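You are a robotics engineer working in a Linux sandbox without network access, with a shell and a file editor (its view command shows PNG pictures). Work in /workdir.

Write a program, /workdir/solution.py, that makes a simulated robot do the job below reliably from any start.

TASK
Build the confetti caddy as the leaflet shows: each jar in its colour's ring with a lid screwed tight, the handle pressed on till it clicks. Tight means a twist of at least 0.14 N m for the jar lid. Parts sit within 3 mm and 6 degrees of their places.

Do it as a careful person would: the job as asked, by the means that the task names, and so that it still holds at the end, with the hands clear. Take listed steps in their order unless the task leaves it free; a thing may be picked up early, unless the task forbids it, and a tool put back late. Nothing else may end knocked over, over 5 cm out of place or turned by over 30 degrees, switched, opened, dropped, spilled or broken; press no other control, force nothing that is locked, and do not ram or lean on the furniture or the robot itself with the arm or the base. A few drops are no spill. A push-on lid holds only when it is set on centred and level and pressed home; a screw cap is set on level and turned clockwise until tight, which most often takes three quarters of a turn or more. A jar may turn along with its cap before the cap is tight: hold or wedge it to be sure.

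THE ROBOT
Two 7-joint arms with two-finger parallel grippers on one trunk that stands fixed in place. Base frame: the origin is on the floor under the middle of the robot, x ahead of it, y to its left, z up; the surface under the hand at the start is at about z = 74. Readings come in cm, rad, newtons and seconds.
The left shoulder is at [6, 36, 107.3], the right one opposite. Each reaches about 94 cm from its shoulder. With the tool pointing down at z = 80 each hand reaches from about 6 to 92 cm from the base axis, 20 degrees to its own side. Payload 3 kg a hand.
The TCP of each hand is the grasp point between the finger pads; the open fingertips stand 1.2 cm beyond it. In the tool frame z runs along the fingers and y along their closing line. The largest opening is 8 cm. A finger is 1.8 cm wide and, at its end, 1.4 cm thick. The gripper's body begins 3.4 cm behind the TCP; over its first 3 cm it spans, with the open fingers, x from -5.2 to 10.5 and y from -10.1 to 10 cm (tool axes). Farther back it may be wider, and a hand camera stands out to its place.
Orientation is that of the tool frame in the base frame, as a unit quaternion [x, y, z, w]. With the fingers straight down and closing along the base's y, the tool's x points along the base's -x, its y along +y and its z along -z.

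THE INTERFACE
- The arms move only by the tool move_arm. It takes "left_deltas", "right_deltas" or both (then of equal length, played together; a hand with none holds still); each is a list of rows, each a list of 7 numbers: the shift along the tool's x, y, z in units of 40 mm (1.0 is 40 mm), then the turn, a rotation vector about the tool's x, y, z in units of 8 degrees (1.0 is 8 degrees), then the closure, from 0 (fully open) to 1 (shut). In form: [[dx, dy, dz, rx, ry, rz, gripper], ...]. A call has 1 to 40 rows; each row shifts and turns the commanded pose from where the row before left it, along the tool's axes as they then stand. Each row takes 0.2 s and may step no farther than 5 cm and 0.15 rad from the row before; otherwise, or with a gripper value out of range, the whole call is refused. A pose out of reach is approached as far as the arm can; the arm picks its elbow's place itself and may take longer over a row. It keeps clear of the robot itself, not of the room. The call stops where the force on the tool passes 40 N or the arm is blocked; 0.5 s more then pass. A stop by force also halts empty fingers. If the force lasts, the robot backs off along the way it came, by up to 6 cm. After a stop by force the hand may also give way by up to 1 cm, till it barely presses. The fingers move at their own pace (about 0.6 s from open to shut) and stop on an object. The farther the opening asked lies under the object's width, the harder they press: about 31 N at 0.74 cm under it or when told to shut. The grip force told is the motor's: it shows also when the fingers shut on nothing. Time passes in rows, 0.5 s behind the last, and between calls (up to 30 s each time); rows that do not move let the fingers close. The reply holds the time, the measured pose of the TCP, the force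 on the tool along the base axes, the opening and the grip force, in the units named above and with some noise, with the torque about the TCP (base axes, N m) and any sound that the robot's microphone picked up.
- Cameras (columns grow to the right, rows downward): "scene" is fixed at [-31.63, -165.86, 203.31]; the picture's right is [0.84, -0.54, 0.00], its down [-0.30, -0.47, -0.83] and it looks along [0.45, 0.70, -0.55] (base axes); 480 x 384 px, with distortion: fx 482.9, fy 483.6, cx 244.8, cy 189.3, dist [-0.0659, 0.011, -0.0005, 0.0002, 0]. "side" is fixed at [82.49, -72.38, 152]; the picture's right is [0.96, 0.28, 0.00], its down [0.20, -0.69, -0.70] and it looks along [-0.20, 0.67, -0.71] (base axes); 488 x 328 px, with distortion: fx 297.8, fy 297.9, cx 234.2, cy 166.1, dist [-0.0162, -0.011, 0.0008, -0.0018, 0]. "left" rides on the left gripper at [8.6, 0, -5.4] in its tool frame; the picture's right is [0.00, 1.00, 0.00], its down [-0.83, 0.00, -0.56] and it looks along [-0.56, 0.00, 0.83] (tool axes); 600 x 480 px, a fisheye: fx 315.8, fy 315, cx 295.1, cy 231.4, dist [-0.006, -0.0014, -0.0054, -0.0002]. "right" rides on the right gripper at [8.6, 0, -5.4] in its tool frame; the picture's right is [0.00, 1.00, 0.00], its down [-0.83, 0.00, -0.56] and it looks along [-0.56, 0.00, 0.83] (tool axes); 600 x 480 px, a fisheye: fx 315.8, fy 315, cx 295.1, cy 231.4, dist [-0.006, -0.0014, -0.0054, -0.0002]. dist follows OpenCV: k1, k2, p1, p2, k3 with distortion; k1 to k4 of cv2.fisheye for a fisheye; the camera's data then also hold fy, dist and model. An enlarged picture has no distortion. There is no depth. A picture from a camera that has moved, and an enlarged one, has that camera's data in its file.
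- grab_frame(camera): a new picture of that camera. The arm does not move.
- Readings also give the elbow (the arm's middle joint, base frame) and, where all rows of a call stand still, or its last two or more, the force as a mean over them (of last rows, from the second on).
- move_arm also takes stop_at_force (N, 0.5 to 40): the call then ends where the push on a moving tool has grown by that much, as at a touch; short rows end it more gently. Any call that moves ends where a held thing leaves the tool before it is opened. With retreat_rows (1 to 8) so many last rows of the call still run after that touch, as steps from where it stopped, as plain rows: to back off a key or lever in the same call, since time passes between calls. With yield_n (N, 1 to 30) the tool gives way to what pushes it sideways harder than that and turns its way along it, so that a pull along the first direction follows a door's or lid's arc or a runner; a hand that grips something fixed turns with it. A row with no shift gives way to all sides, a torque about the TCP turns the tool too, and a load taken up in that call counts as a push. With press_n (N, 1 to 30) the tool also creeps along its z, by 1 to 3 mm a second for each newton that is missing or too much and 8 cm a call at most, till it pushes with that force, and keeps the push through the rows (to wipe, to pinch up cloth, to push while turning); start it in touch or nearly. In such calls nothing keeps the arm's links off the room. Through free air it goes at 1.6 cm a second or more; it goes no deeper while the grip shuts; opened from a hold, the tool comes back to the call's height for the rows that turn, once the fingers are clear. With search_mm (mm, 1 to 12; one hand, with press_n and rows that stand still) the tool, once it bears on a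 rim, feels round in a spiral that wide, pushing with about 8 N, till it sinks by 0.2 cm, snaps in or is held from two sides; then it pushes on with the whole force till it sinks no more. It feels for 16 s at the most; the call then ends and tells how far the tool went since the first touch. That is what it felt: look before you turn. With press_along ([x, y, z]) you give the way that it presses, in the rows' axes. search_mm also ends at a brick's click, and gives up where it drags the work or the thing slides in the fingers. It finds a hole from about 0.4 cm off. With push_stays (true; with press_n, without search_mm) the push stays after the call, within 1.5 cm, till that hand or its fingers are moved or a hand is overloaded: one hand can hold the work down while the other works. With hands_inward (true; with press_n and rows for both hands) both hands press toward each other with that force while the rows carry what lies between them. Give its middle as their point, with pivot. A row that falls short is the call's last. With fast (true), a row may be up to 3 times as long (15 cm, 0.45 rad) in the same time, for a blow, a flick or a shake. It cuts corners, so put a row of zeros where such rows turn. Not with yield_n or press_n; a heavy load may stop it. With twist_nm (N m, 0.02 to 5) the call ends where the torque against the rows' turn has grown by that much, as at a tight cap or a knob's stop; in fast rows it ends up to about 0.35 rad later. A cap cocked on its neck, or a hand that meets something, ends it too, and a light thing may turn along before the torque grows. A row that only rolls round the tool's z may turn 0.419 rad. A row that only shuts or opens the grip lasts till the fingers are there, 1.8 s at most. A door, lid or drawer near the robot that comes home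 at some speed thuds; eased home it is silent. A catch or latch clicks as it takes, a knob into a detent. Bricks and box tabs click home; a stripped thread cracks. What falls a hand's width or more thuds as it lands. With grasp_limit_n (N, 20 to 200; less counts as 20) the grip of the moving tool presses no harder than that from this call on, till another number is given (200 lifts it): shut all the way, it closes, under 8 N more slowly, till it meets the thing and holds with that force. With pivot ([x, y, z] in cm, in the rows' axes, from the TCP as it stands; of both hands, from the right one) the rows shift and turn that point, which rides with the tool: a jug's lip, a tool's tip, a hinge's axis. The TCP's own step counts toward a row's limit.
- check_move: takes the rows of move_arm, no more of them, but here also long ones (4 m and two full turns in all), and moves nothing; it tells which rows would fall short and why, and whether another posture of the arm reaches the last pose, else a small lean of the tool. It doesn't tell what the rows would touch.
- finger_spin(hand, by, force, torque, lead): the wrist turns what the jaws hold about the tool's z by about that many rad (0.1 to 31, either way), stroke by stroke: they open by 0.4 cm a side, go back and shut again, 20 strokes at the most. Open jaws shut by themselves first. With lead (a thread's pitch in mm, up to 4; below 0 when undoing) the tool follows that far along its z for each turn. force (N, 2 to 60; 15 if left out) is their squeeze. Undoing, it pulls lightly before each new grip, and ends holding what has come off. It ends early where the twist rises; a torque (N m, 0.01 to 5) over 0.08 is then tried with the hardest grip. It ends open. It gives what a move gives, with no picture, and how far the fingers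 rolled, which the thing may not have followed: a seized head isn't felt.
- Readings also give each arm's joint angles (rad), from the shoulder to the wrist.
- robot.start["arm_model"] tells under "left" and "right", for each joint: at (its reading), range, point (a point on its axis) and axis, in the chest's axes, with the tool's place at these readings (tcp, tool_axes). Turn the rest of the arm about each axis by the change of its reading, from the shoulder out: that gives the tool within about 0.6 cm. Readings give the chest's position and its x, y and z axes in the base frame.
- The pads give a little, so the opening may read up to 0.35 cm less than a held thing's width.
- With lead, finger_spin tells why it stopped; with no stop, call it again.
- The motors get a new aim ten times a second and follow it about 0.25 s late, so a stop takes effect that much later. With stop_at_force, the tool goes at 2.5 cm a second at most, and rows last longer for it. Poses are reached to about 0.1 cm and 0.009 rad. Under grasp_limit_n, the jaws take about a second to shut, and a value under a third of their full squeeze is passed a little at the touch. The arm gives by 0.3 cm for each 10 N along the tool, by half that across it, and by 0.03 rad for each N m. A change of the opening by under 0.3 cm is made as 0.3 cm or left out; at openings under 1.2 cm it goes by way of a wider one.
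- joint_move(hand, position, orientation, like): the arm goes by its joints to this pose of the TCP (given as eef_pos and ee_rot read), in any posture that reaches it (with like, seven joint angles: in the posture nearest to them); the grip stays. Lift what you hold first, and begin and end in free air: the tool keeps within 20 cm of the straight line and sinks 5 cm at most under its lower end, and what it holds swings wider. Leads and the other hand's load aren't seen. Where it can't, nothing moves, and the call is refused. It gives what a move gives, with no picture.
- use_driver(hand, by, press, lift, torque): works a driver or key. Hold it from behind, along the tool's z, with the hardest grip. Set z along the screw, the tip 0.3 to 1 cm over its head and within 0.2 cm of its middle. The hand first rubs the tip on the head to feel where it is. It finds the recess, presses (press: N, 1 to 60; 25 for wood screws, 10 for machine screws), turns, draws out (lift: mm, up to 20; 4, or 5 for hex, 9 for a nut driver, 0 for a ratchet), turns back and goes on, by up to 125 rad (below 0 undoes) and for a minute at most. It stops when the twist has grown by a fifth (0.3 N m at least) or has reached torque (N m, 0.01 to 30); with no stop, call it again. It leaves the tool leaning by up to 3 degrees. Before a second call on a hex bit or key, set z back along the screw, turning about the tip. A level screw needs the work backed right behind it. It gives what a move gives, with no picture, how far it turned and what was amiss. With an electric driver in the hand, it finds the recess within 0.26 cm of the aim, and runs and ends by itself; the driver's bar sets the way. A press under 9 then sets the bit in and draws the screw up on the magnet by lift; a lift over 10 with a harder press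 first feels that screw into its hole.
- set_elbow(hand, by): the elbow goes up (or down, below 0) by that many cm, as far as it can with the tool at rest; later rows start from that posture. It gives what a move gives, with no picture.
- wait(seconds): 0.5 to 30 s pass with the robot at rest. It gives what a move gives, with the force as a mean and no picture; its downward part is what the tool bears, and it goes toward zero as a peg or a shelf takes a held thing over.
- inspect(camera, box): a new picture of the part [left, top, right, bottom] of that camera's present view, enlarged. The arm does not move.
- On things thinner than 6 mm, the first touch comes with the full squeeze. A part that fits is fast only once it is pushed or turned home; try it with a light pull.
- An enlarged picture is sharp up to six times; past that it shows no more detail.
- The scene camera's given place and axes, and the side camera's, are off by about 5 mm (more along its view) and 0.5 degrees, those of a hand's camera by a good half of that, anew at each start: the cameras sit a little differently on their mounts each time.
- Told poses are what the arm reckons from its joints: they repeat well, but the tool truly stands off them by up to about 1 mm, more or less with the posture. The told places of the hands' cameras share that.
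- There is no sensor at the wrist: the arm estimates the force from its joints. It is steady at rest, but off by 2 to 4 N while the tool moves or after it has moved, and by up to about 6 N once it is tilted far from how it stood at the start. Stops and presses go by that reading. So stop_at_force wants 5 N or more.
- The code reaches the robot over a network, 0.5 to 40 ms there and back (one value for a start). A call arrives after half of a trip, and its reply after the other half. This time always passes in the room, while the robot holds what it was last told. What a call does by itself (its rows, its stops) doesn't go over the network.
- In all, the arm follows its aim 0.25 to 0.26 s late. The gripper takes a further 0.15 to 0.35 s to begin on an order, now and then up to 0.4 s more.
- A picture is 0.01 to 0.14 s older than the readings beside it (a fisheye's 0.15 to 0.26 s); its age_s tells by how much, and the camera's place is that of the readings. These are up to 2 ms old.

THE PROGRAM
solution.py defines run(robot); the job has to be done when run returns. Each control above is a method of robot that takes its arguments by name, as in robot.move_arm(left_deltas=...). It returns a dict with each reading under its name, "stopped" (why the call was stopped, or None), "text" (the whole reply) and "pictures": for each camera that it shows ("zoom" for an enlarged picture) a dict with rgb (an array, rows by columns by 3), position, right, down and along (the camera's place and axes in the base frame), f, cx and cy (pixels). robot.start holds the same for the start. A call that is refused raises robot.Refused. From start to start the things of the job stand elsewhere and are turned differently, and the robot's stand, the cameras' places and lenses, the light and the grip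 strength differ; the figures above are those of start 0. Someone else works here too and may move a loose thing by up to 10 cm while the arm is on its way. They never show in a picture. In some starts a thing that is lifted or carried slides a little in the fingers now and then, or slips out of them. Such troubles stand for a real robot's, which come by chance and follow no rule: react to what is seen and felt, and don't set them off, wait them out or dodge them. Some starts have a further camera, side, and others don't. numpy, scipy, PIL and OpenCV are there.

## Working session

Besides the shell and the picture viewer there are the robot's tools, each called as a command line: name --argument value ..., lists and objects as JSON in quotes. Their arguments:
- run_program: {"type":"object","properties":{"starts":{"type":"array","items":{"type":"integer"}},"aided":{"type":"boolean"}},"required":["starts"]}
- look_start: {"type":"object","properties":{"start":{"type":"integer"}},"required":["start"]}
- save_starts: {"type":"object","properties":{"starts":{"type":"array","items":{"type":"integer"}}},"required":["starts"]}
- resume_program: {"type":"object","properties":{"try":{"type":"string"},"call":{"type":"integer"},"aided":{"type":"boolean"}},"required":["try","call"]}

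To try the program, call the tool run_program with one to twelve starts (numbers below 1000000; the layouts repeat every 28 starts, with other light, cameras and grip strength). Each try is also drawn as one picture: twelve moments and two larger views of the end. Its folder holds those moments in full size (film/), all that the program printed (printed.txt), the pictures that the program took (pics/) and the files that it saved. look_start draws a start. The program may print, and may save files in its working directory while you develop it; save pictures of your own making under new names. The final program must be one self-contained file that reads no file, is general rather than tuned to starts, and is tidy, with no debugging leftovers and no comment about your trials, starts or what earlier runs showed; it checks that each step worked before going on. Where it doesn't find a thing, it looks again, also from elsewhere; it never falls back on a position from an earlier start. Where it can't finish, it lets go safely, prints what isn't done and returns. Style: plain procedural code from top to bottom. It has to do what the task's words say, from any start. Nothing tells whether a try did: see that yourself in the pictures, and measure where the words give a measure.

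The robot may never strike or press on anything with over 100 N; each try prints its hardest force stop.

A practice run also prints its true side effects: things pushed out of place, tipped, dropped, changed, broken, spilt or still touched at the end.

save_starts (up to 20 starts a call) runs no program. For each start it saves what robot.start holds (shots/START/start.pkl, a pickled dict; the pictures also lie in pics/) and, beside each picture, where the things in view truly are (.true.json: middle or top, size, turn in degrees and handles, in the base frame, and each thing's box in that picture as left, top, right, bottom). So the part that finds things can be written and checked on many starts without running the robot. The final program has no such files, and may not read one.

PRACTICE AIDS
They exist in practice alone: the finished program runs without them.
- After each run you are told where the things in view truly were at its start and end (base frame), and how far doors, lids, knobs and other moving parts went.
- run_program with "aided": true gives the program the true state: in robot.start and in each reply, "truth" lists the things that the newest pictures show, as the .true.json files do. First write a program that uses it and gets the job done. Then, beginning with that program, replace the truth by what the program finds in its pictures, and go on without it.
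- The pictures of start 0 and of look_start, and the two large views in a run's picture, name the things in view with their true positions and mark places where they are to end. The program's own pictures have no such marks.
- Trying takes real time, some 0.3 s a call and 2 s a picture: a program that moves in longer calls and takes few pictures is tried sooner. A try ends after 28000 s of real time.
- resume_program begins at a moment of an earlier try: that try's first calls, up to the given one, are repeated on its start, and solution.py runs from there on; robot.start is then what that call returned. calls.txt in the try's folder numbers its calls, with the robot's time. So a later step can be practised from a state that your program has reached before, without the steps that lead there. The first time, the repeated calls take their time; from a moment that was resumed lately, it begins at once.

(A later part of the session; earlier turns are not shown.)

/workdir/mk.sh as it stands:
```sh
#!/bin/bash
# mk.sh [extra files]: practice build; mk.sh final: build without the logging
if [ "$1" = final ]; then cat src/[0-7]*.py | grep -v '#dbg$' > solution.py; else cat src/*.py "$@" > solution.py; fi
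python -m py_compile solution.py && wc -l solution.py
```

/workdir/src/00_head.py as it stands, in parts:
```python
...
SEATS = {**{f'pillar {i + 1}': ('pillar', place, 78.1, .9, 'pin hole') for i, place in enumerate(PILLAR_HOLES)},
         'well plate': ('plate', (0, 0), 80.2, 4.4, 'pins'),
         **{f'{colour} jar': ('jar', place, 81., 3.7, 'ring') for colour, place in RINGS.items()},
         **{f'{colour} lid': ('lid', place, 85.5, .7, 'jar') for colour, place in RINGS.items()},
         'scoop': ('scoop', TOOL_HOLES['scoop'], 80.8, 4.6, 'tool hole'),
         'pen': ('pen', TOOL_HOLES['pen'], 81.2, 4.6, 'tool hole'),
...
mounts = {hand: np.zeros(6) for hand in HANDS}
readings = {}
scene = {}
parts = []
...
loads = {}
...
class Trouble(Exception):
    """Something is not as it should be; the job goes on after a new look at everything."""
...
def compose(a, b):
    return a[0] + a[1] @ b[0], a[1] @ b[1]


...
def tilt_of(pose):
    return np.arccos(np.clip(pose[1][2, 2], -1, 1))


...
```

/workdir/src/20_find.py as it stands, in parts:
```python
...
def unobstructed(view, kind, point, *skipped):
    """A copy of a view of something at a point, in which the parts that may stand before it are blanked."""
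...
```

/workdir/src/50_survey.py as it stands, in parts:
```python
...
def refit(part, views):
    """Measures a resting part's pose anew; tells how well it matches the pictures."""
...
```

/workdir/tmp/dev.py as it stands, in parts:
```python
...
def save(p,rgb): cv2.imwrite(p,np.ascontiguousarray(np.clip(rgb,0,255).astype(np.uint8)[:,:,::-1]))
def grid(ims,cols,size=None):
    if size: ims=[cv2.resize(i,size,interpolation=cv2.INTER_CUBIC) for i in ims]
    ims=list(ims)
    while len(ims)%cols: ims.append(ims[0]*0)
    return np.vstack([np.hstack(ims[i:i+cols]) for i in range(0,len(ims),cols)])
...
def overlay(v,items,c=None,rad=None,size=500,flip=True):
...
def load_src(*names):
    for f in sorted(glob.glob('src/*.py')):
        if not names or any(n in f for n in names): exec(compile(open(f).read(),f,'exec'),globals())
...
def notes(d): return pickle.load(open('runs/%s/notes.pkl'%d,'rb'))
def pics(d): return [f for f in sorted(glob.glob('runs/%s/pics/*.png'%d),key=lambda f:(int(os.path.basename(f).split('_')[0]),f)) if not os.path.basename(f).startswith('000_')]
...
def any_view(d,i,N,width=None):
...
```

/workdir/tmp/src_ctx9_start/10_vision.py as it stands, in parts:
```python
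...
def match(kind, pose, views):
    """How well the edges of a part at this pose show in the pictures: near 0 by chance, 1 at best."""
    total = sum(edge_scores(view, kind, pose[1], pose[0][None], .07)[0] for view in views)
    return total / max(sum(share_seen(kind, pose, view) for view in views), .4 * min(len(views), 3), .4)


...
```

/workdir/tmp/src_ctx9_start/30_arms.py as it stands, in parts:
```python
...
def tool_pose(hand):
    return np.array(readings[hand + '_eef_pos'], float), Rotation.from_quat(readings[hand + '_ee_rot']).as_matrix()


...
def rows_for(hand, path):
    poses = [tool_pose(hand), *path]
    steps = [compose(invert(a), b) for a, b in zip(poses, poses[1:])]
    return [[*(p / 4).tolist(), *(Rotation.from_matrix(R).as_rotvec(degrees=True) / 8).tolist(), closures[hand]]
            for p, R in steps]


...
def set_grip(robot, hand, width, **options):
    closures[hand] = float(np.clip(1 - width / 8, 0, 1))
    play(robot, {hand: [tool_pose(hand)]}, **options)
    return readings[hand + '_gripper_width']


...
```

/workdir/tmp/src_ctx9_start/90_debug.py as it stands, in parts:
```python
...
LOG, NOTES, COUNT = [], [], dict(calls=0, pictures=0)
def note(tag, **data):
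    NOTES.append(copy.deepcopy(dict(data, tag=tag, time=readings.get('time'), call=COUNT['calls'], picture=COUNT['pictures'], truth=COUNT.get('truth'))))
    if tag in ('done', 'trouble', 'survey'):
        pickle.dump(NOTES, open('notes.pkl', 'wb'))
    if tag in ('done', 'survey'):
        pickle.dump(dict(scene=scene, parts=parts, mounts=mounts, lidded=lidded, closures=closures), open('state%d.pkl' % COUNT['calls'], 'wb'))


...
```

```bash
cd /workdir && cat > tmp/c3.py <<'E'
exec(open('tmp/dev.py').read()); load_src('00','10','20','30','40','50')
for d in sorted(glob.glob('runs/033_start*')):
    d=d[5:]; N=notes(d); last=None
    for i,n in enumerate(N):
        if n['tag']=='survey': scene.clear(); scene.update(n['scene']); mounts.update(n['mounts']); parts[:]=[]
        if n['tag']=='refit' and scene and 'zoom' in pics(d)[n['picture']-1] and (n['quality']<.45 or (tilt_of(n['before'])>1 and n['kind']!='handle')):
            k=n['picture']; two=any(m['tag']=='way' for m in N[max(0,i-14):i]) or 'zoom' not in pics(d)[k-2]
            V=[any_view(d,j,N) for j in ([k-1,k] if two else [k])]
            part=dict(kind=n['kind'],pose=n['before']); t0=time.time(); q=refit(part,V)
            T=[t for t in n['truth'] if t[1] is not None]; t=min(T,key=lambda t:np.linalg.norm(t[1]-n['before'][0]))
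            if np.linalg.norm(t[1]-n['before'][0])<1.5: print(d[4:],n['call'],n['kind'],len(V),'old %.2f'%n['quality'],(n['pose'][0]-t[1]).round(2),'%.0f'%np.degrees(tilt_of(n['pose'])),'new %.2f'%q,(part['pose'][0]-t[1]).round(2),'%.0f'%np.degrees(tilt_of(part['pose'])),'true',t[3],'%.1fs'%(time.time()-t0))
    scene.clear()
E
python tmp/c3.py
```

```text
start1 110 pillar 2 old 0.36 [-0.04  0.16  0.01] 0 new 0.36 [-0.04  0.16  0.01] 0 true 0 0.2s
start1 112 pillar 2 old 0.42 [-0.07  0.19 -0.  ] 0 new 0.42 [-0.07  0.19  0.  ] 0 true 0 0.2s
start1 165 pillar 2 old 0.32 [0.04 0.04 0.05] 0 new 0.17 [0.16 0.04 0.04] 0 true 0 0.2s
start1 285 jar 2 old 0.64 [-0.09  0.02 -0.01] 69 new 0.64 [-0.09  0.02  0.16] 69 true 69 0.2s
start1 287 jar 2 old 0.62 [-0.11 -0.   -0.03] 69 new 0.62 [-0.11 -0.    0.16] 69 true 69 0.2s
start1 300 jar 1 old 0.63 [0.06 0.08 0.06] 90 new 0.63 [0.06 0.08 0.1 ] 90 true 90 0.1s
start1 305 jar 2 old 0.56 [-0.12  0.05  0.04] 89 new 0.53 [-0.1   0.04  0.1 ] 90 true 90 0.3s
start1 307 jar 2 old 0.57 [-0.12  0.04 -0.01] 89 new 0.51 [-0.1   0.03  0.1 ] 90 true 90 0.3s
start12 117 pillar 2 old 0.75 [-0.36  0.04  0.04] 90 new 0.74 [-0.31  0.05 -0.  ] 90 true 90 0.2s
start12 119 pillar 2 old 0.74 [-0.37  0.06  0.06] 90 new 0.74 [-0.32  0.06  0.02] 90 true 90 0.2s
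start12 131 pillar 1 old 0.84 [-0.11  0.09  0.03] 91 new 0.84 [-0.11  0.09  0.01] 90 true 90 0.1s
start12 135 pillar 2 old 0.78 [-0.19  0.05  0.02] 90 new 0.78 [-0.18  0.05  0.  ] 90 true 90 0.2s
start12 137 pillar 2 old 0.81 [-0.1   0.06 -0.05] 91 new 0.81 [-0.13  0.06 -0.  ] 90 true 90 0.2s
start12 690 pen 2 old 0.42 [ 0.53 -0.27 -0.42] 54 new 0.42 [ 0.53 -0.27 -0.32] 54 true 30 0.1s
start12 692 pen 2 old 0.41 [ 0.98 -0.59 -0.41] 55 new 0.41 [ 0.98 -0.59 -0.41] 55 true 30 0.1s
start12 866 pen 2 old 0.39 [ 0.44 -0.24 -0.32] 52 new 0.39 [ 0.44 -0.24 -0.2 ] 52 true 31 0.1s
start12 868 pen 2 old 0.39 [ 0.45 -0.25 -0.33] 51 new 0.39 [ 0.45 -0.25 -0.12] 51 true 31 0.2s
start12 903 pen 2 old 0.39 [ 0.5  -0.31 -0.38] 53 new 0.39 [ 0.5  -0.31 -0.25] 53 true 31 0.1s
start15 146 pillar 2 old 0.34 [-0.01 -0.12 -0.05] 0 new 0.14 [ 0.01 -0.12 -0.01] 0 true 0 0.2s
start22 111 pillar 2 old 0.75 [ 0.02 -0.06  0.08] 91 new 0.74 [ 0.01 -0.1   0.03] 90 true 90 0.2s
start22 113 pillar 2 old 0.74 [ 0.04 -0.06  0.11] 91 new 0.73 [ 0.03 -0.1   0.07] 90 true 90 0.2s
start22 149 pillar 2 old 0.74 [-0.02 -0.04  0.09] 90 new 0.74 [-0.03 -0.1   0.03] 90 true 90 0.2s
start22 151 pillar 2 old 0.71 [-0.03 -0.06  0.04] 91 new 0.70 [-0.04 -0.09  0.01] 90 true 90 0.2s
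start22 187 pillar 2 old 0.75 [-0.05 -0.01  0.3 ] 89 new 0.76 [ 0.11 -0.05  0.03] 90 true 90 0.2s
start22 189 pillar 2 old 0.74 [-0.02  0.    0.28] 90 new 0.73 [ 0.13 -0.04  0.04] 90 true 90 0.2s
start22 202 pillar 1 old 0.82 [ 0.05 -0.07  0.26] 89 new 0.82 [-0.07 -0.06  0.02] 90 true 90 0.1s
start22 206 pillar 2 old 0.81 [-0.2  -0.07  0.25] 89 new 0.81 [ 0.09 -0.07  0.05] 90 true 90 0.2s
start22 208 pillar 2 old 0.80 [-0.08 -0.05  0.19] 91 new 0.83 [ 0.1  -0.04  0.04] 90 true 90 0.2s
start24 70 pillar 2 old 0.28 [-0.54 -0.32  0.  ] 0 new 0.26 [-0.54 -0.33  0.01] 0 true 0 0.2s
start24 142 pillar 2 old 0.79 [-0.15 -0.13  0.03] 89 new 0.79 [-0.15 -0.14  0.01] 90 true 90 0.2s
start24 144 pillar 2 old 0.81 [-0.14 -0.13  0.04] 89 new 0.82 [-0.14 -0.13  0.02] 90 true 90 0.2s
start24 157 pillar 1 old 0.84 [ 0.06 -0.12  0.08] 89 new 0.84 [ 0.05 -0.11  0.02] 90 true 90 0.1s
start24 161 pillar 2 old 0.81 [-0.4  -0.15  0.05] 89 new 0.82 [-0.3  -0.15 -0.  ] 90 true 90 0.2s
start24 163 pillar 2 old 0.85 [-0.25 -0.14 -0.05] 90 new 0.84 [-0.23 -0.14 -0.  ] 90 true 90 0.2s
start24 299 jar 2 old 0.73 [-0.04 -0.06  0.02] 83 new 0.73 [-0.04 -0.06  0.1 ] 83 true 83 0.2s
start24 301 jar 2 old 0.77 [ 0.02 -0.08 -0.01] 83 new 0.77 [ 0.02 -0.08  0.11] 83 true 83 0.2s
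start24 314 jar 1 old 0.82 [ 0.09 -0.06 -0.06] 89 new 0.82 [ 0.13 -0.11 -0.  ] 90 true 90 0.1s
start24 319 jar 2 old 0.62 [ 0.01 -0.04 -0.05] 86 new 0.63 [ 0.08 -0.1   0.02] 90 true 90 0.3s
start24 321 jar 2 old 0.65 [-0.01 -0.04 -0.03] 86 new 0.64 [ 0.06 -0.1   0.01] 90 true 90 0.3s
start3 145 pillar 2 old 0.40 [ 0.03 -0.03 -0.08] 0 new 0.22 [ 0.03 -0.03 -0.08] 0 true 0 0.2s
start3 191 pillar 2 old 0.26 [ 0.11 -0.74 -0.01] 0 new 0.19 [ 0.08 -0.1  -0.01] 0 true 0 0.2s
start3 222 pillar 2 old 0.87 [ 0.2  -0.16  0.01] 90 new 0.86 [ 0.2  -0.14 -0.  ] 90 true 90 0.2s
start3 224 pillar 2 old 0.83 [ 0.17 -0.11 -0.02] 90 new 0.83 [ 0.17 -0.12 -0.  ] 90 true 90 0.2s
start3 325 pillar 2 old 0.64 [-0.05  0.01 -0.05] 95 new 0.56 [ 0.03 -0.04 -0.1 ] 90 true 90 0.2s
start3 327 pillar 2 old 0.57 [-0.07  0.01 -0.03] 96 new 0.59 [-0.01 -0.02 -0.1 ] 90 true 90 0.2s
start3 480 jar 1 old 0.67 [ 0.11 -0.15 -0.08] 90 new 0.67 [ 0.09 -0.16 -0.  ] 90 true 90 0.1s
start3 485 jar 2 old 0.52 [ 0.04 -0.04 -0.09] 89 new 0.50 [ 0.05 -0.04 -0.  ] 90 true 90 0.3s
start3 487 jar 2 old 0.59 [ 0.01 -0.05 -0.16] 88 new 0.53 [ 0.04 -0.05 -0.  ] 90 true 90 0.3s
start5 146 pillar 2 old 0.45 [ 0.06 -0.01 -0.03] 0 new 0.14 [ 0.06 -0.02  0.01] 0 true 0 0.2s
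```

```bash
cd /workdir && cat > tmp/c4.py <<'E'
exec(open('tmp/dev.py').read()); load_src('00','10','20','30','40','50'); ims=[]
for d,c in ('033_start24',70),('033_start3',191),('033_start15',146):
    N=notes(d); n=[n for n in N if n['tag']=='survey'][0]; scene.clear(); scene.update(n['scene']); mounts.update(n['mounts']); parts[:]=[]
    n=[n for n in N if n['tag']=='refit' and n['call']==c][0]; v=any_view(d,n['picture'],N)
    part=dict(kind=n['kind'],pose=n['before']); q=refit(part,[v]); print(q,part['pose'][0]-n['before'][0],match('pillar',n['before'],[unobstructed(v,'pillar',n['before'][0])]))
    ims.append(overlay(v,[('pillar',part['pose'])],n['before'][0],4,400))
save('tmp/m.png',grid(ims,3))
E
python tmp/c4.py
```

```text
0.3476139307022095 [-0.041  0.062  0.007] 0.23221656680107117
0.2797859311103821 [0.167 0.048 0.   ] 0.177683487534523
0.34377050399780273 [ 0.074 -0.004  0.038] 0.2850281298160553
```

View /workdir/tmp/m.png

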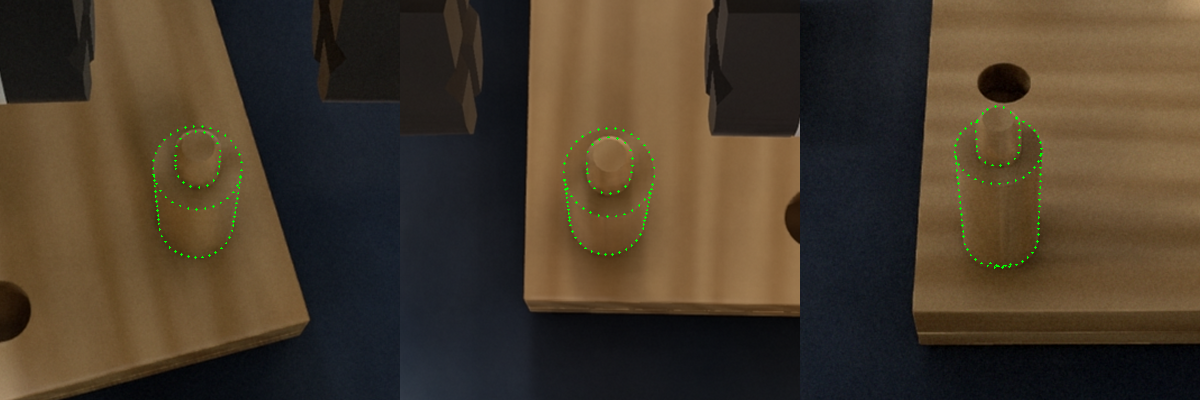

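```bash
cd /workdir && cat > exp/drop.py <<'E'


# ---- practice only: parts are let fall on their way, to try the recovery
RATES = {'pillar': .1, 'plate': 0, 'jar': .25, 'closed jar': .3, 'lid': .3, 'scoop': .8, 'pen': .8, 'handle': .35}
DROP = dict(left=None, rng=None, done=[], given_up=set(), misses={})
plain_lift, plain_play, plain_sink, plain_hand_over, plain_left, plain_next = lift, play, sink, hand_over, steps_left, next_step


def lift(robot, hand):
    DROP['rng'] = rng = DROP['rng'] or np.random.default_rng(int(abs(scene['base'][0]).sum() * 1e4))
    part = loads[hand]
    again = part['kind'] in ('scoop', 'pen', 'handle', 'plate') and part['kind'] in DROP['done'] or DROP['done'][-1:] == [part['kind']] and rng.random() < .6
    DROP['left'] = rng.uniform(2, 35) if rng.random() < RATES[part['kind']] and not again else None
    plain_lift(robot, hand)


def sink(*arguments):
    DROP['left'] = None
    return plain_sink(*arguments)


def hand_over(*arguments):
    DROP['left'] = None
    return plain_hand_over(*arguments)


def play(robot, paths, **options):
    for hand, path in paths.items():
        if hand in loads and DROP['left'] is not None:
            far = np.cumsum(np.linalg.norm(np.diff([tool_pose(hand)[0]] + [p for p, _ in path], axis=0), axis=1))
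            if far[-1] > DROP['left']:
                k = min(int(np.argmax(far > DROP['left'])), 36)
                rows = rows_for(hand, path[:k + 3])
                for row in rows[max(k - 1, 0):]:
                    row[6] = 1 - (loads[hand]['width'] + .8) / 8
                readings.update(robot.move_arm(**{hand + '_deltas': rows}))
                DROP['left'] = None
                DROP['done'].append(loads[hand]['kind'])
                note('drop', kind=loads[hand]['kind'], name=loads[hand]['name'], at=compose((path[k][0], path[k][1]), loads[hand]['grasp'])[0].round(1), base=scene['base'][0].round(1))
                set_grip(robot, hand, 0)
                return 'the held thing left the tool (test)'
            DROP['left'] -= far[-1]
    return plain_play(robot, paths, **options)


def steps_left():
    return [name for name in plain_left() if name not in DROP['given_up']]


def next_step(robot):
    first = steps_left()[0]
    DROP['misses'][first] = DROP['misses'].get(first, 0) + 1
    stuck = [n['text'] for n in NOTES if n['tag'] in ('trouble', 'done') and n.setdefault('text', '') is not None][-3:]
    if len(stuck) == 3 and all(stuck) and DROP['misses'][first] > 3 and SEATS[first][0] not in ('pillar', 'plate'):
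        DROP['given_up'] |= {first, first.replace('jar', 'lid')}
        note('gave up', name=first)
        print('gave up', first)
        note('done', name='-')
        if not steps_left():
            raise Trouble('end')
    return plain_next(robot)
E
./mk.sh exp/drop.py
```

```text
1795 solution.py
```

run_program --starts '[17,18,19,21,23,25,26,27]' --aided true

```text
start 17: the program ran to its end; ended at 2455 s after 1261 calls; force stops 0; side effects: none; picture: runs/034_start17/film.png
truly, at the start (base frame, cm): wooden pillar middle [65.9, 38.8, 77.5], turned -90.0 degrees; wooden pillar middle [62.3, 27.2, 77.2], turned 82.0 degrees; wooden pillar middle [65.9, 28.4, 77.5], turned -90.0 degrees; wooden pillar middle [55.6, 28.4, 77.2], turned 106.0 degrees; well plate middle [79.4, 30.0, 77.4], turned -90.0 degrees; white confetti jar middle [85.4, -30.6, 79.2], turned 86.0 degrees; gold confetti jar middle [79.9, -17.7, 79.2], turned -176.0 degrees; silver confetti jar middle [83.9, -39.3, 79.2], turned -137.0 degrees; pink confetti jar middle [75.1, -34.7, 79.2], turned -41.0 degrees; blue confetti jar middle [51.6, -26.1, 78.4], turned 86.0 degrees; green confetti jar middle [74.4, -28.7, 79.2], turned 0.0 degrees; confetti scoop middle [58.6, 32.5, 80.0], turned -90.0 degrees; picker pen middle [58.6, 38.5, 80.4], turned -90.0 degrees; jar lid middle [65.5, -16.0, 75.5], turned 9.0 degrees; jar lid middle [58.6, -28.7, 75.5], turned 90.0 degrees; jar lid middle [58.6, -36.9, 75.5], turned 90.0 degrees
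truly, at the end (base frame, cm): wooden pillar middle [69.6, 11.2, 78.1], turned 41.0 degrees; wooden pillar middle [78.6, 10.2, 78.1], turned 99.0 degrees; wooden pillar middle [78.5, -9.4, 78.1], turned 59.0 degrees; wooden pillar middle [69.5, -10.3, 78.1], turned -97.0 degrees; well plate middle [74.0, 0.4, 81.0], turned -90.0 degrees; white confetti jar middle [70.7, 6.7, 81.0], turned 91.0 degrees; gold confetti jar middle [70.6, 0.6, 81.0], turned -101.0 degrees; silver confetti jar middle [70.4, -5.8, 81.0], turned -84.0 degrees; pink confetti jar middle [77.5, 6.6, 81.0], turned -36.0 degrees; blue confetti jar middle [85.8, 8.3, 76.6], turned 122.0 degrees; green confetti jar middle [77.5, -5.8, 81.0], turned 46.0 degrees; confetti scoop middle [74.1, 11.0, 80.8], turned 104.0 degrees; picker pen middle [74.0, -10.1, 81.2], turned -65.0 degrees; jar lid middle [77.5, 6.6, 85.2], turned 30.0 degrees; jar lid middle [77.5, -5.8, 85.2], turned -59.0 degrees; jar lid middle [70.6, 0.6, 85.2], turned -18.0 degrees
Looking again: the handle is not where it was
Looking again: the right arm did not get to its aim: the held thing left the tool (test)
Looking again: the right arm did not get to its aim: the held thing left the tool (test)
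Looking again: the left arm did not get to its aim: the held thing left the tool (test)
Looking again: the pink jar did not come along
Looking again: the blue jar did not come along
Looking again: the fingers missed the blue jar
Looking again: the blue jar is not where it was
gave up blue jar
Looking again: the right arm did not get to its aim: the held thing left the tool (test)
Looking again: the left arm did not get to its aim: the held thing left the tool (test)
Looking again: the left arm did not get to its aim: the held thing left the tool (test)
The caddy is built.
sim 2455 real 3599 calls 1261

start 18: the program ran to its end; ended at 3670 s after 2060 calls; force stops 0; side effects: caddy blue on the floor; picture: runs/034_start18/film.png
truly, at the start (base frame, cm): wooden pillar middle [65.0, 26.8, 77.2], turned 177.0 degrees; wooden pillar middle [60.9, 33.6, 77.5], turned -90.0 degrees; wooden pillar middle [60.9, 28.4, 77.5], turned -90.0 degrees; wooden pillar middle [47.8, 27.8, 76.4], turned -111.0 degrees; well plate middle [74.4, 30.0, 77.4], turned -90.0 degrees; white confetti jar middle [59.8, -17.3, 79.2], turned -70.0 degrees; gold confetti jar middle [69.4, -20.5, 79.2], turned 0.0 degrees; silver confetti jar middle [78.3, -38.5, 79.2], turned -104.0 degrees; pink confetti jar middle [70.1, -40.8, 79.2], turned 116.0 degrees; blue confetti jar middle [53.4, -17.7, 79.2], turned -20.0 degrees; green confetti jar middle [70.8, -26.2, 79.2], turned 83.0 degrees; confetti scoop middle [53.6, 32.5, 80.0], turned -90.0 degrees; picker pen middle [53.6, 38.5, 80.4], turned -90.0 degrees; jar lid middle [47.0, -30.7, 74.7], turned -38.0 degrees; jar lid middle [55.1, -36.9, 75.5], turned 75.0 degrees; jar lid middle [61.7, -34.3, 75.5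], turned 47.0 degrees
truly, at the end (base frame, cm): wooden pillar middle [73.4, -9.3, 78.1], turned -49.0 degrees; wooden pillar middle [64.4, 11.2, 78.1], turned 77.0 degrees; wooden pillar middle [73.4, 10.3, 78.1], turned -14.0 degrees; wooden pillar middle [64.4, -10.2, 78.1], turned 160.0 degrees; well plate middle [68.9, 0.5, 81.0], turned -90.0 degrees; white confetti jar middle [65.5, 6.7, 81.0], turned -78.0 degrees; gold confetti jar middle [65.5, 0.5, 81.0], turned 12.0 degrees; silver confetti jar middle [65.6, -5.7, 81.0], turned 171.0 degrees; pink confetti jar middle [72.3, 6.7, 81.0], turned -97.0 degrees; blue confetti jar middle [24.9, -34.1, 1.9], turned -159.0 degrees; green confetti jar middle [72.4, -5.6, 81.0], turned 113.0 degrees; confetti scoop middle [68.9, 11.1, 80.8], turned 149.0 degrees; picker pen middle [68.9, -10.1, 81.2], turned 121.0 degrees; jar lid middle [65.6, -5.7, 85.2], turned 130.0 degrees; jar lid middle [55.1, -36.9, 75.5], turned 75.0 degrees; jar lid middle [65.5, 0.5, 85.2], turned -92.0 degrees
Looking again: the left arm did not get to its aim: the held thing left the tool (test)
Looking again: no part for the blue jar is in sight and in reach
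Looking again: no part for the blue jar is in sight and in reach
Looking again: no part for the blue jar is in sight and in reach
gave up blue jar
Looking again: the left arm did not get to its aim: the held thing left the tool (test)
Looking again: the right arm did not get to its aim: stopped in row 16 (right hand): the held thing left the tool; the commanded pose is now th
Looking again: the right arm did not get to its aim: the held thing left the tool (test)
Looking again: the lid did not go home
gave up green lid
Looking again: the lid did not go home
Looking again: the lid did not go home
Looking again: the lid did not go home
Looking again: the lid did not go home
gave up white lid
Looking again: the right arm did not get to its aim: the held thing left the tool (test)
Looking again: the scoop did not come along
Looking again: the pen did not come along
Looking again: the handle did not come along
Looking again: the left arm did not get to its aim: the held thing left the tool (test)
Looking again: the handle did not come along
gave up handle
Looking again: end
The caddy is built.
sim 3670 real 6122 calls 2060

start 19: the program ran to its end; ended at 2590 s after 1340 calls; force stops 0; side effects: none; picture: runs/034_start19/film.png
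truly, at the start (base frame, cm): wooden pillar middle [65.9, 38.8, 77.5], turned -90.0 degrees; wooden pillar middle [65.9, 33.6, 77.5], turned -90.0 degrees; wooden pillar middle [62.3, 30.2, 77.2], turned -134.0 degrees; wooden pillar middle [57.4, -5.1, 77.2], turned 51.0 degrees; well plate middle [79.4, 30.0, 77.4], turned -90.0 degrees; white confetti jar middle [83.8, -34.9, 79.2], turned -20.0 degrees; gold confetti jar middle [75.1, -22.1, 79.2], turned -135.0 degrees; silver confetti jar middle [83.6, -13.9, 79.2], turned -92.0 degrees; pink confetti jar middle [74.1, -39.5, 79.2], turned -44.0 degrees; blue confetti jar middle [84.4, -21.6, 79.2], turned -118.0 degrees; green confetti jar middle [72.9, -28.8, 79.2], turned -146.0 degrees; confetti scoop middle [58.6, 32.5, 80.0], turned -90.0 degrees; picker pen middle [58.6, 38.5, 80.4], turned -90.0 degrees; jar lid middle [53.0, -38.7, 75.2], turned -156.0 degrees; jar lid middle [58.6, -28.7, 75.5], turned 90.0 degrees; jar lid middle [59.5, -34.8, 75.5], turned -144.0 degrees
truly, at the end (base frame, cm): wooden pillar middle [69.4, 11.2, 78.1], turned 46.0 degrees; wooden pillar middle [69.4, -10.2, 78.1], turned 60.0 degrees; wooden pillar middle [78.4, 10.3, 78.1], turned -44.0 degrees; wooden pillar middle [78.4, -9.3, 78.1], turned 35.0 degrees; well plate middle [73.9, 0.5, 81.0], turned -90.0 degrees; white confetti jar middle [70.5, 6.7, 81.0], turned 133.0 degrees; gold confetti jar middle [70.5, 0.5, 81.0], turned -137.0 degrees; silver confetti jar middle [70.4, -5.7, 81.0], turned 61.0 degrees; pink confetti jar middle [77.3, 6.7, 81.0], turned -109.0 degrees; blue confetti jar middle [63.6, 5.4, 76.6], turned -179.0 degrees; green confetti jar middle [77.3, -5.7, 81.0], turned -66.0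 degrees; confetti scoop middle [73.8, 11.5, 81.7], turned 107.0 degrees; picker pen middle [73.9, -10.1, 81.2], turned -60.0 degrees; jar lid middle [70.4, -5.7, 85.2], turned -170.0 degrees; jar lid middle [77.3, -5.7, 85.2], turned 5.0 degrees; jar lid middle [70.5, 6.7, 85.2], turned -125.0 degrees
Looking again: the right arm did not get to its aim: the held thing left the tool (test)
Looking again: the right arm did not get to its aim: the held thing left the tool (test)
Looking again: the right arm did not get to its aim: the held thing left the tool (test)
Looking again: the handle did not come along
Looking again: no part for the blue jar is in sight and in reach
Looking again: no part for the blue jar is in sight and in reach
gave up blue jar
Looking again: the right arm did not get to its aim: the held thing left the tool (test)
Looking again: the right arm did not get to its aim: the held thing left the tool (test)
Looking again: the left arm did not get to its aim: the held thing left the tool (test)
Looking again: the pen did not come along
Looking again: the scoop did not go home
Looking again: no part for the scoop is in sight and in reach
gave up scoop
The caddy is built.
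sim 2590 real 3978 calls 1340

start 21: the program ran to its end; ended at 2004 s after 1051 calls; force stops 0; side effects: none; picture: runs/034_start21/film.png
truly, at the start (base frame, cm): wooden pillar middle [52.0, 37.7, 77.2], turned -1.0 degrees; wooden pillar middle [60.4, 39.3, 77.2], turned 19.0 degrees; wooden pillar middle [55.9, 38.4, 77.5], turned -90.0 degrees; wooden pillar middle [47.0, 35.2, 77.2], turned -149.0 degrees; well plate middle [69.4, 40.0, 77.4], turned -90.0 degrees; white confetti jar middle [70.9, -12.3, 79.2], turned 10.0 degrees; gold confetti jar middle [46.6, -13.3, 79.2], turned 12.0 degrees; silver confetti jar middle [71.5, -24.5, 79.2], turned -43.0 degrees; pink confetti jar middle [64.0, -31.2, 79.2], turned -96.0 degrees; blue confetti jar middle [74.8, -4.5, 79.2], turned -39.0 degrees; green confetti jar middle [64.1, -15.9, 79.2], turned 31.0 degrees; confetti scoop middle [48.6, 42.5, 80.0], turned -90.0 degrees; picker pen middle [48.6, 48.5, 80.4], turned -90.0 degrees; jar lid middle [43.0, -6.9, 75.2], turned 152.0 degrees; jar lid middle [48.6, -18.7, 75.5], turned 90.0 degrees; jar lid middle [50.5, -30.9, 75.5], turned -1.0 degrees
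truly, at the end (base frame, cm): wooden pillar middle [59.4, 21.2, 78.1], turned -14.0 degrees; wooden pillar middle [68.6, 0.8, 78.1], turned -38.0 degrees; wooden pillar middle [68.4, 20.4, 78.1], turned -105.0 degrees; wooden pillar middle [59.6, -0.2, 78.1], turned -72.0 degrees; well plate middle [64.0, 10.5, 81.0], turned -89.0 degrees; white confetti jar middle [60.5, 16.7, 81.0], turned -38.0 degrees; gold confetti jar middle [60.7, 10.4, 81.0], turned -108.0 degrees; silver confetti jar middle [60.6, 4.4, 81.0], turned 65.0 degrees; pink confetti jar middle [67.3, 16.8, 81.0], turned 112.0 degrees; blue confetti jar middle [67.4, 10.6, 81.0], turned -24.0 degrees; green confetti jar middle [78.5, -3.4, 75.8], turned -180.0 degrees; confetti scoop middle [64.0, 21.2, 80.8], turned 151.0 degrees; picker pen middle [54.6, 28.2, 75.4], turned 29.0 degrees; jar lid middle [60.6, 4.4, 85.2], turned 51.0 degrees; jar lid middle [78.5, 0.9, 75.8], turned -180.0 degrees; jar lid middle [60.7, 10.4, 85.2], turned 149.0 degrees
Looking again: the left arm did not get to its aim: the held thing left the tool (test)
Looking again: the right arm did not get to its aim: the held thing left the tool (test)
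Looking again: the blue jar did not come along
Looking again: the lid did not come along
Looking again: the left arm did not get to its aim: the held thing left the tool (test)
Looking again: no part for the green jar is in sight and in reach
Looking again: no part for the green jar is in sight and in reach
gave up green jar
Looking again: the lid did not come along
Looking again: the left arm did not get to its aim: the held thing left the tool (test)
Looking again: no part for the pen is in sight and in reach
Looking again: no part for the pen is in sight and in reach
gave up pen
Looking again: the left arm did not get to its aim: the held thing left the tool (test)
The caddy is built.
sim 2004 real 2990 calls 1051

start 23: the program ran to its end; ended at 291 s after 191 calls; force stops 0; side effects: caddy pillar3 is still touched; picture: runs/034_start23/film.png
truly, at the start (base frame, cm): wooden pillar middle [50.9, 28.8, 77.5], turned -90.0 degrees; wooden pillar middle [50.9, 23.6, 77.5], turned -90.0 degrees; wooden pillar middle [50.9, 18.4, 77.5], turned -90.0 degrees; wooden pillar middle [39.1, 31.5, 77.2], turned -88.0 degrees; well plate middle [64.4, 20.0, 77.4], turned -90.0 degrees; white confetti jar middle [69.4, -40.8, 79.2], turned -1.0 degrees; gold confetti jar middle [59.4, -30.5, 79.2], turned 0.0 degrees; silver confetti jar middle [68.5, -50.5, 79.2], turned -151.0 degrees; pink confetti jar middle [63.7, -43.5, 79.2], turned 6.0 degrees; blue confetti jar middle [40.3, -27.1, 79.2], turned 158.0 degrees; green confetti jar middle [57.4, -36.7, 79.2], turned -76.0 degrees; confetti scoop middle [43.6, 22.5, 80.0], turned -90.0 degrees; picker pen middle [43.6, 28.5, 80.4], turned -90.0 degrees; jar lid middle [50.3, -26.1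, 75.5], turned -57.0 degrees; jar lid middle [43.6, -38.7, 75.5], turned 90.0 degrees; jar lid middle [43.6, -46.9, 75.5], turned 90.0 degrees
truly, at the end (base frame, cm): wooden pillar middle [54.3, -20.1, 78.1], turned 30.0 degrees; wooden pillar middle [63.3, 0.4, 78.1], turned 150.0 degrees; wooden pillar middle [63.3, -19.2, 78.1], turned -60.0 degrees; wooden pillar middle [34.7, 31.4, 83.8], turned -88.0 degrees; well plate middle [64.4, 20.0, 77.4], turned -90.0 degrees; white confetti jar middle [69.4, -40.8, 79.2], turned -1.0 degrees; gold confetti jar middle [59.4, -30.5, 79.2], turned 0.0 degrees; silver confetti jar middle [68.5, -50.5, 79.2], turned -151.0 degrees; pink confetti jar middle [63.7, -43.5, 79.2], turned 6.0 degrees; blue confetti jar middle [40.3, -27.1, 79.2], turned 158.0 degrees; green confetti jar middle [57.4, -36.7, 79.2], turned -76.0 degrees; confetti scoop middle [43.6, 22.5, 80.0], turned -90.0 degrees; picker pen middle [43.6, 28.5, 80.4], turned -90.0 degrees; jar lid middle [50.3, -26.1, 75.5], turned -57.0 degrees; jar lid middle [43.6, -38.7, 75.5], turned 90.0 degrees; jar lid middle [43.6, -46.9, 75.5], turned 90.0 degrees
Looking again: the left arm did not get to its aim: it fell short
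Looking again: the left arm did not get to its aim: it fell short
Looking again: the left arm did not get to its aim: it fell short
Looking again: the left arm did not get to its aim: it fell short
Looking again: the left arm did not get to its aim: it fell short
Looking again: the left arm did not get to its aim: it fell short
Not done: pillar 4, well plate, pink jar, blue jar, green jar, white jar, gold jar, silver jar, pink lid, blue lid, green lid, white lid, gold lid, silver lid, scoop, pen, handle
sim 291 real 426 calls 191

start 25: the program ran to its end; ended at 870 s after 436 calls; force stops 4, the hardest at 58 N; side effects: none; picture: runs/034_start25/film.png
truly, at the start (base frame, cm): wooden pillar middle [55.9, 38.8, 77.5], turned -90.0 degrees; wooden pillar middle [52.9, 27.2, 77.2], turned -89.0 degrees; wooden pillar middle [60.8, 30.6, 75.6], turned -91.0 degrees; wooden pillar middle [59.4, 22.2, 77.2], turned 116.0 degrees; well plate middle [69.4, 30.0, 77.4], turned -90.0 degrees; white confetti jar middle [72.2, -30.4, 79.2], turned -68.0 degrees; gold confetti jar middle [58.8, -21.9, 79.2], turned -30.0 degrees; silver confetti jar middle [72.4, -38.6, 79.2], turned -51.0 degrees; pink confetti jar middle [65.9, -40.9, 79.2], turned 11.0 degrees; blue confetti jar middle [74.6, -19.5, 79.2], turned 158.0 degrees; green confetti jar middle [64.4, -28.7, 79.2], turned 0.0 degrees; confetti scoop middle [48.6, 32.5, 80.0], turned -90.0 degrees; picker pen middle [48.6, 38.5, 80.4], turned -90.0 degrees; jar lid middle [42.8, -40.4, 75.2], turned -146.0 degrees; jar lid middle [48.6, -28.7, 75.5], turned 90.0 degrees; jar lid middle [48.6, -36.9, 75.5], turned 90.0 degrees
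truly, at the end (base frame, cm): wooden pillar middle [59.5, -10.2, 78.1], turned 75.0 degrees; wooden pillar middle [68.5, 10.3, 78.1], turned -88.0 degrees; wooden pillar middle [60.4, 10.2, 77.4], turned -133.0 degrees; wooden pillar middle [68.4, -9.3, 78.1], turned 40.0 degrees; well plate middle [69.6, 30.0, 77.4], turned -90.0 degrees; white confetti jar middle [72.3, -30.4, 79.2], turned -68.0 degrees; gold confetti jar middle [58.9, -21.9, 79.2], turned -30.0 degrees; silver confetti jar middle [72.5, -38.6, 79.2], turned -51.0 degrees; pink confetti jar middle [65.9, -40.9, 79.2], turned 11.0 degrees; blue confetti jar middle [74.7, -19.5, 79.2], turned 158.0 degrees; green confetti jar middle [64.5, -28.7, 79.2], turned 0.0 degrees; confetti scoop middle [48.7, 32.5, 80.0], turned -90.0 degrees; picker pen middle [48.7, 38.5, 80.4], turned -90.0 degrees; jar lid middle [42.8, -40.4, 75.2], turned -146.0 degrees; jar lid middle [48.7, -28.7, 75.5], turned 90.0 degrees; jar lid middle [48.7, -36.9, 75.5], turned 90.0 degrees
Looking again: the pillar did not go home
Looking again: the pillar did not go home
Looking again: the pillar did not stay where it was put
Looking again: the pillar is not where it was
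Looking again: the left arm did not get to its aim: stopped in row 24 (left hand): the force on the tool passed its limit at 58 N (the reading
Looking again: the pillar is not where it was
Not done: pillar 4, well plate, pink jar, blue jar, green jar, white jar, gold jar, silver jar, pink lid, blue lid, green lid, white lid, gold lid, silver lid, scoop, pen, handle
sim 870 real 1872 calls 436

start 26: the program ran to its end; ended at 3009 s after 1493 calls; force stops 0; side effects: none; picture: runs/034_start26/film.png
truly, at the start (base frame, cm): wooden pillar middle [60.9, 48.8, 77.5], turned -90.0 degrees; wooden pillar middle [65.2, 40.6, 77.2], turned -37.0 degrees; wooden pillar middle [56.2, 38.3, 75.6], turned 89.0 degrees; wooden pillar middle [48.0, 16.9, 76.4], turned -31.0 degrees; well plate middle [74.4, 40.0, 77.4], turned -90.0 degrees; white confetti jar middle [77.6, -18.7, 79.2], turned 0.0 degrees; gold confetti jar middle [52.9, -14.6, 79.2], turned -37.0 degrees; silver confetti jar middle [77.6, -26.9, 79.2], turned 0.0 degrees; pink confetti jar middle [68.0, -29.9, 79.2], turned 45.0 degrees; blue confetti jar middle [79.7, -4.7, 79.2], turned -18.0 degrees; green confetti jar middle [68.7, -16.5, 79.2], turned -5.0 degrees; confetti scoop middle [53.6, 42.5, 80.0], turned -90.0 degrees; picker pen middle [53.6, 48.5, 80.4], turned -90.0 degrees; jar lid middle [46.9, -10.1, 74.7], turned 174.0 degrees; jar lid middle [61.3, -14.5, 75.5], turned 30.0 degrees; jar lid middle [54.7, -23.3, 75.5], turned 174.0 degrees
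truly, at the end (base frame, cm): wooden pillar middle [73.5, 20.5, 78.1], turned 47.0 degrees; wooden pillar middle [64.5, 0.0, 78.1], turned 169.0 degrees; wooden pillar middle [64.5, 21.4, 78.1], turned 141.0 degrees; wooden pillar middle [73.5, 0.9, 78.1], turned -32.0 degrees; well plate middle [69.0, 10.7, 81.0], turned -90.0 degrees; white confetti jar middle [65.6, 16.9, 81.0], turned 168.0 degrees; gold confetti jar middle [65.6, 10.8, 81.0], turned -46.0 degrees; silver confetti jar middle [65.6, 4.6, 81.0], turned -103.0 degrees; pink confetti jar middle [72.4, 16.9, 81.0], turned 61.0 degrees; blue confetti jar middle [72.4, 10.7, 81.0], turned -134.0 degrees; green confetti jar middle [72.4, 4.5, 81.0], turned 70.0 degrees; confetti scoop middle [68.9, 21.3, 80.8], turned 150.0 degrees; picker pen middle [69.0, 0.2, 81.2], turned -180.0 degrees; jar lid middle [72.4, 10.7, 85.2], turned 81.0 degrees; jar lid middle [72.4, 16.9, 85.2], turned 135.0 degrees; jar lid middle [65.6, 16.9, 85.2], turned 13.0 degrees
Looking again: the left arm did not get to its aim: the held thing left the tool (test)
Looking again: the pillar did not go home
Looking again: a pillar beside the pillar has moved
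Looking again: the pillar did not stay where it was put
Looking again: the pillar is not where it was
Looking again: the pillar is not where it was
Looking again: the pillar did not stay where it was put
Looking again: the right arm did not get to its aim: the held thing left the tool (test)
Looking again: the left arm did not get to its aim: the held thing left the tool (test)
Looking again: the left arm did not get to its aim: the held thing left the tool (test)
Looking again: the right arm did not get to its aim: the held thing left the tool (test)
Looking again: the left arm did not get to its aim: the held thing left the tool (test)
Looking again: the gold jar did not come along
Looking again: the lid is not where it was
Looking again: the left arm did not get to its aim: the held thing left the tool (test)
Looking again: the silver jar does not sit in the fingers as it should
gave up silver lid
Looking again: the left arm did not get to its aim: the held thing left the tool (test)
The caddy is built.
sim 3009 real 4558 calls 1493

start 27: the program ran to its end; ended at 2407 s after 1292 calls; force stops 1, the hardest at 40 N; side effects: caddy pen on the floor; picture: runs/034_start27/film.png
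truly, at the start (base frame, cm): wooden pillar middle [65.9, 43.8, 77.5], turned -90.0 degrees; wooden pillar middle [70.8, 35.0, 77.2], turned 180.0 degrees; wooden pillar middle [60.8, 34.5, 75.6], turned -90.0 degrees; wooden pillar middle [52.8, 16.3, 76.4], turned -78.0 degrees; well plate middle [79.4, 35.0, 77.4], turned -90.0 degrees; white confetti jar middle [84.8, -17.8, 79.2], turned -99.0 degrees; gold confetti jar middle [66.1, -14.9, 79.2], turned -101.0 degrees; silver confetti jar middle [59.2, -17.9, 79.2], turned 60.0 degrees; pink confetti jar middle [75.2, -35.2, 79.2], turned -10.0 degrees; blue confetti jar middle [52.0, -29.4, 78.4], turned -144.0 degrees; green confetti jar middle [72.1, -28.8, 79.2], turned -36.0 degrees; confetti scoop middle [58.6, 37.5, 80.0], turned -90.0 degrees; picker pen middle [58.6, 43.5, 80.4], turned -90.0 degrees; jar lid middle [54.3, -11.6, 75.5], turned 147.0 degrees; jar lid middle [58.6, -23.7, 75.5], turned 90.0 degrees; jar lid middle [58.6, -31.9, 75.5], turned 90.0 degrees
truly, at the end (base frame, cm): wooden pillar middle [69.4, -5.3, 78.1], turned 64.0 degrees; wooden pillar middle [78.3, 15.3, 78.1], turned 168.0 degrees; wooden pillar middle [69.3, 16.1, 78.1], turned 84.0 degrees; wooden pillar middle [78.5, -4.3, 78.1], turned 12.0 degrees; well plate middle [73.9, 5.4, 81.0], turned -89.0 degrees; white confetti jar middle [70.4, 11.6, 81.0], turned 59.0 degrees; gold confetti jar middle [70.4, 5.4, 81.0], turned 164.0 degrees; silver confetti jar middle [70.5, -0.9, 81.0], turned -18.0 degrees; pink confetti jar middle [77.3, 11.6, 81.0], turned 143.0 degrees; blue confetti jar middle [77.3, 5.4, 81.0], turned -46.0 degrees; green confetti jar middle [77.3, -0.8, 81.0], turned 38.0 degrees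; confetti scoop middle [73.9, 16.0, 80.8], turned -166.0 degrees; picker pen middle [41.7, 41.3, 0.6], turned -159.0 degrees; jar lid middle [77.3, 11.6, 85.2], turned 12.0 degrees; jar lid middle [70.4, 5.4, 85.2], turned -86.0 degrees; jar lid middle [70.5, -0.9, 85.2], turned 54.0 degrees
Looking again: the pillar is not where it was
Looking again: the right arm did not get to its aim: the held thing left the tool (test)
Looking again: the left arm did not get to its aim: the held thing left the tool (test)
Looking again: the right arm did not get to its aim: stopped in row 20 (right hand): the held thing left the tool; the commanded pose is now th
Looking again: the left arm did not get to its aim: the held thing left the tool (test)
Looking again: the left arm did not get to its aim: the held thing left the tool (test)
Looking again: no part for the pen is in sight and in reach
Looking again: no part for the pen is in sight and in reach
gave up pen
Looking again: the left arm did not get to its aim: the held thing left the tool (test)
The caddy is built.
sim 2407 real 3498 calls 1292
```

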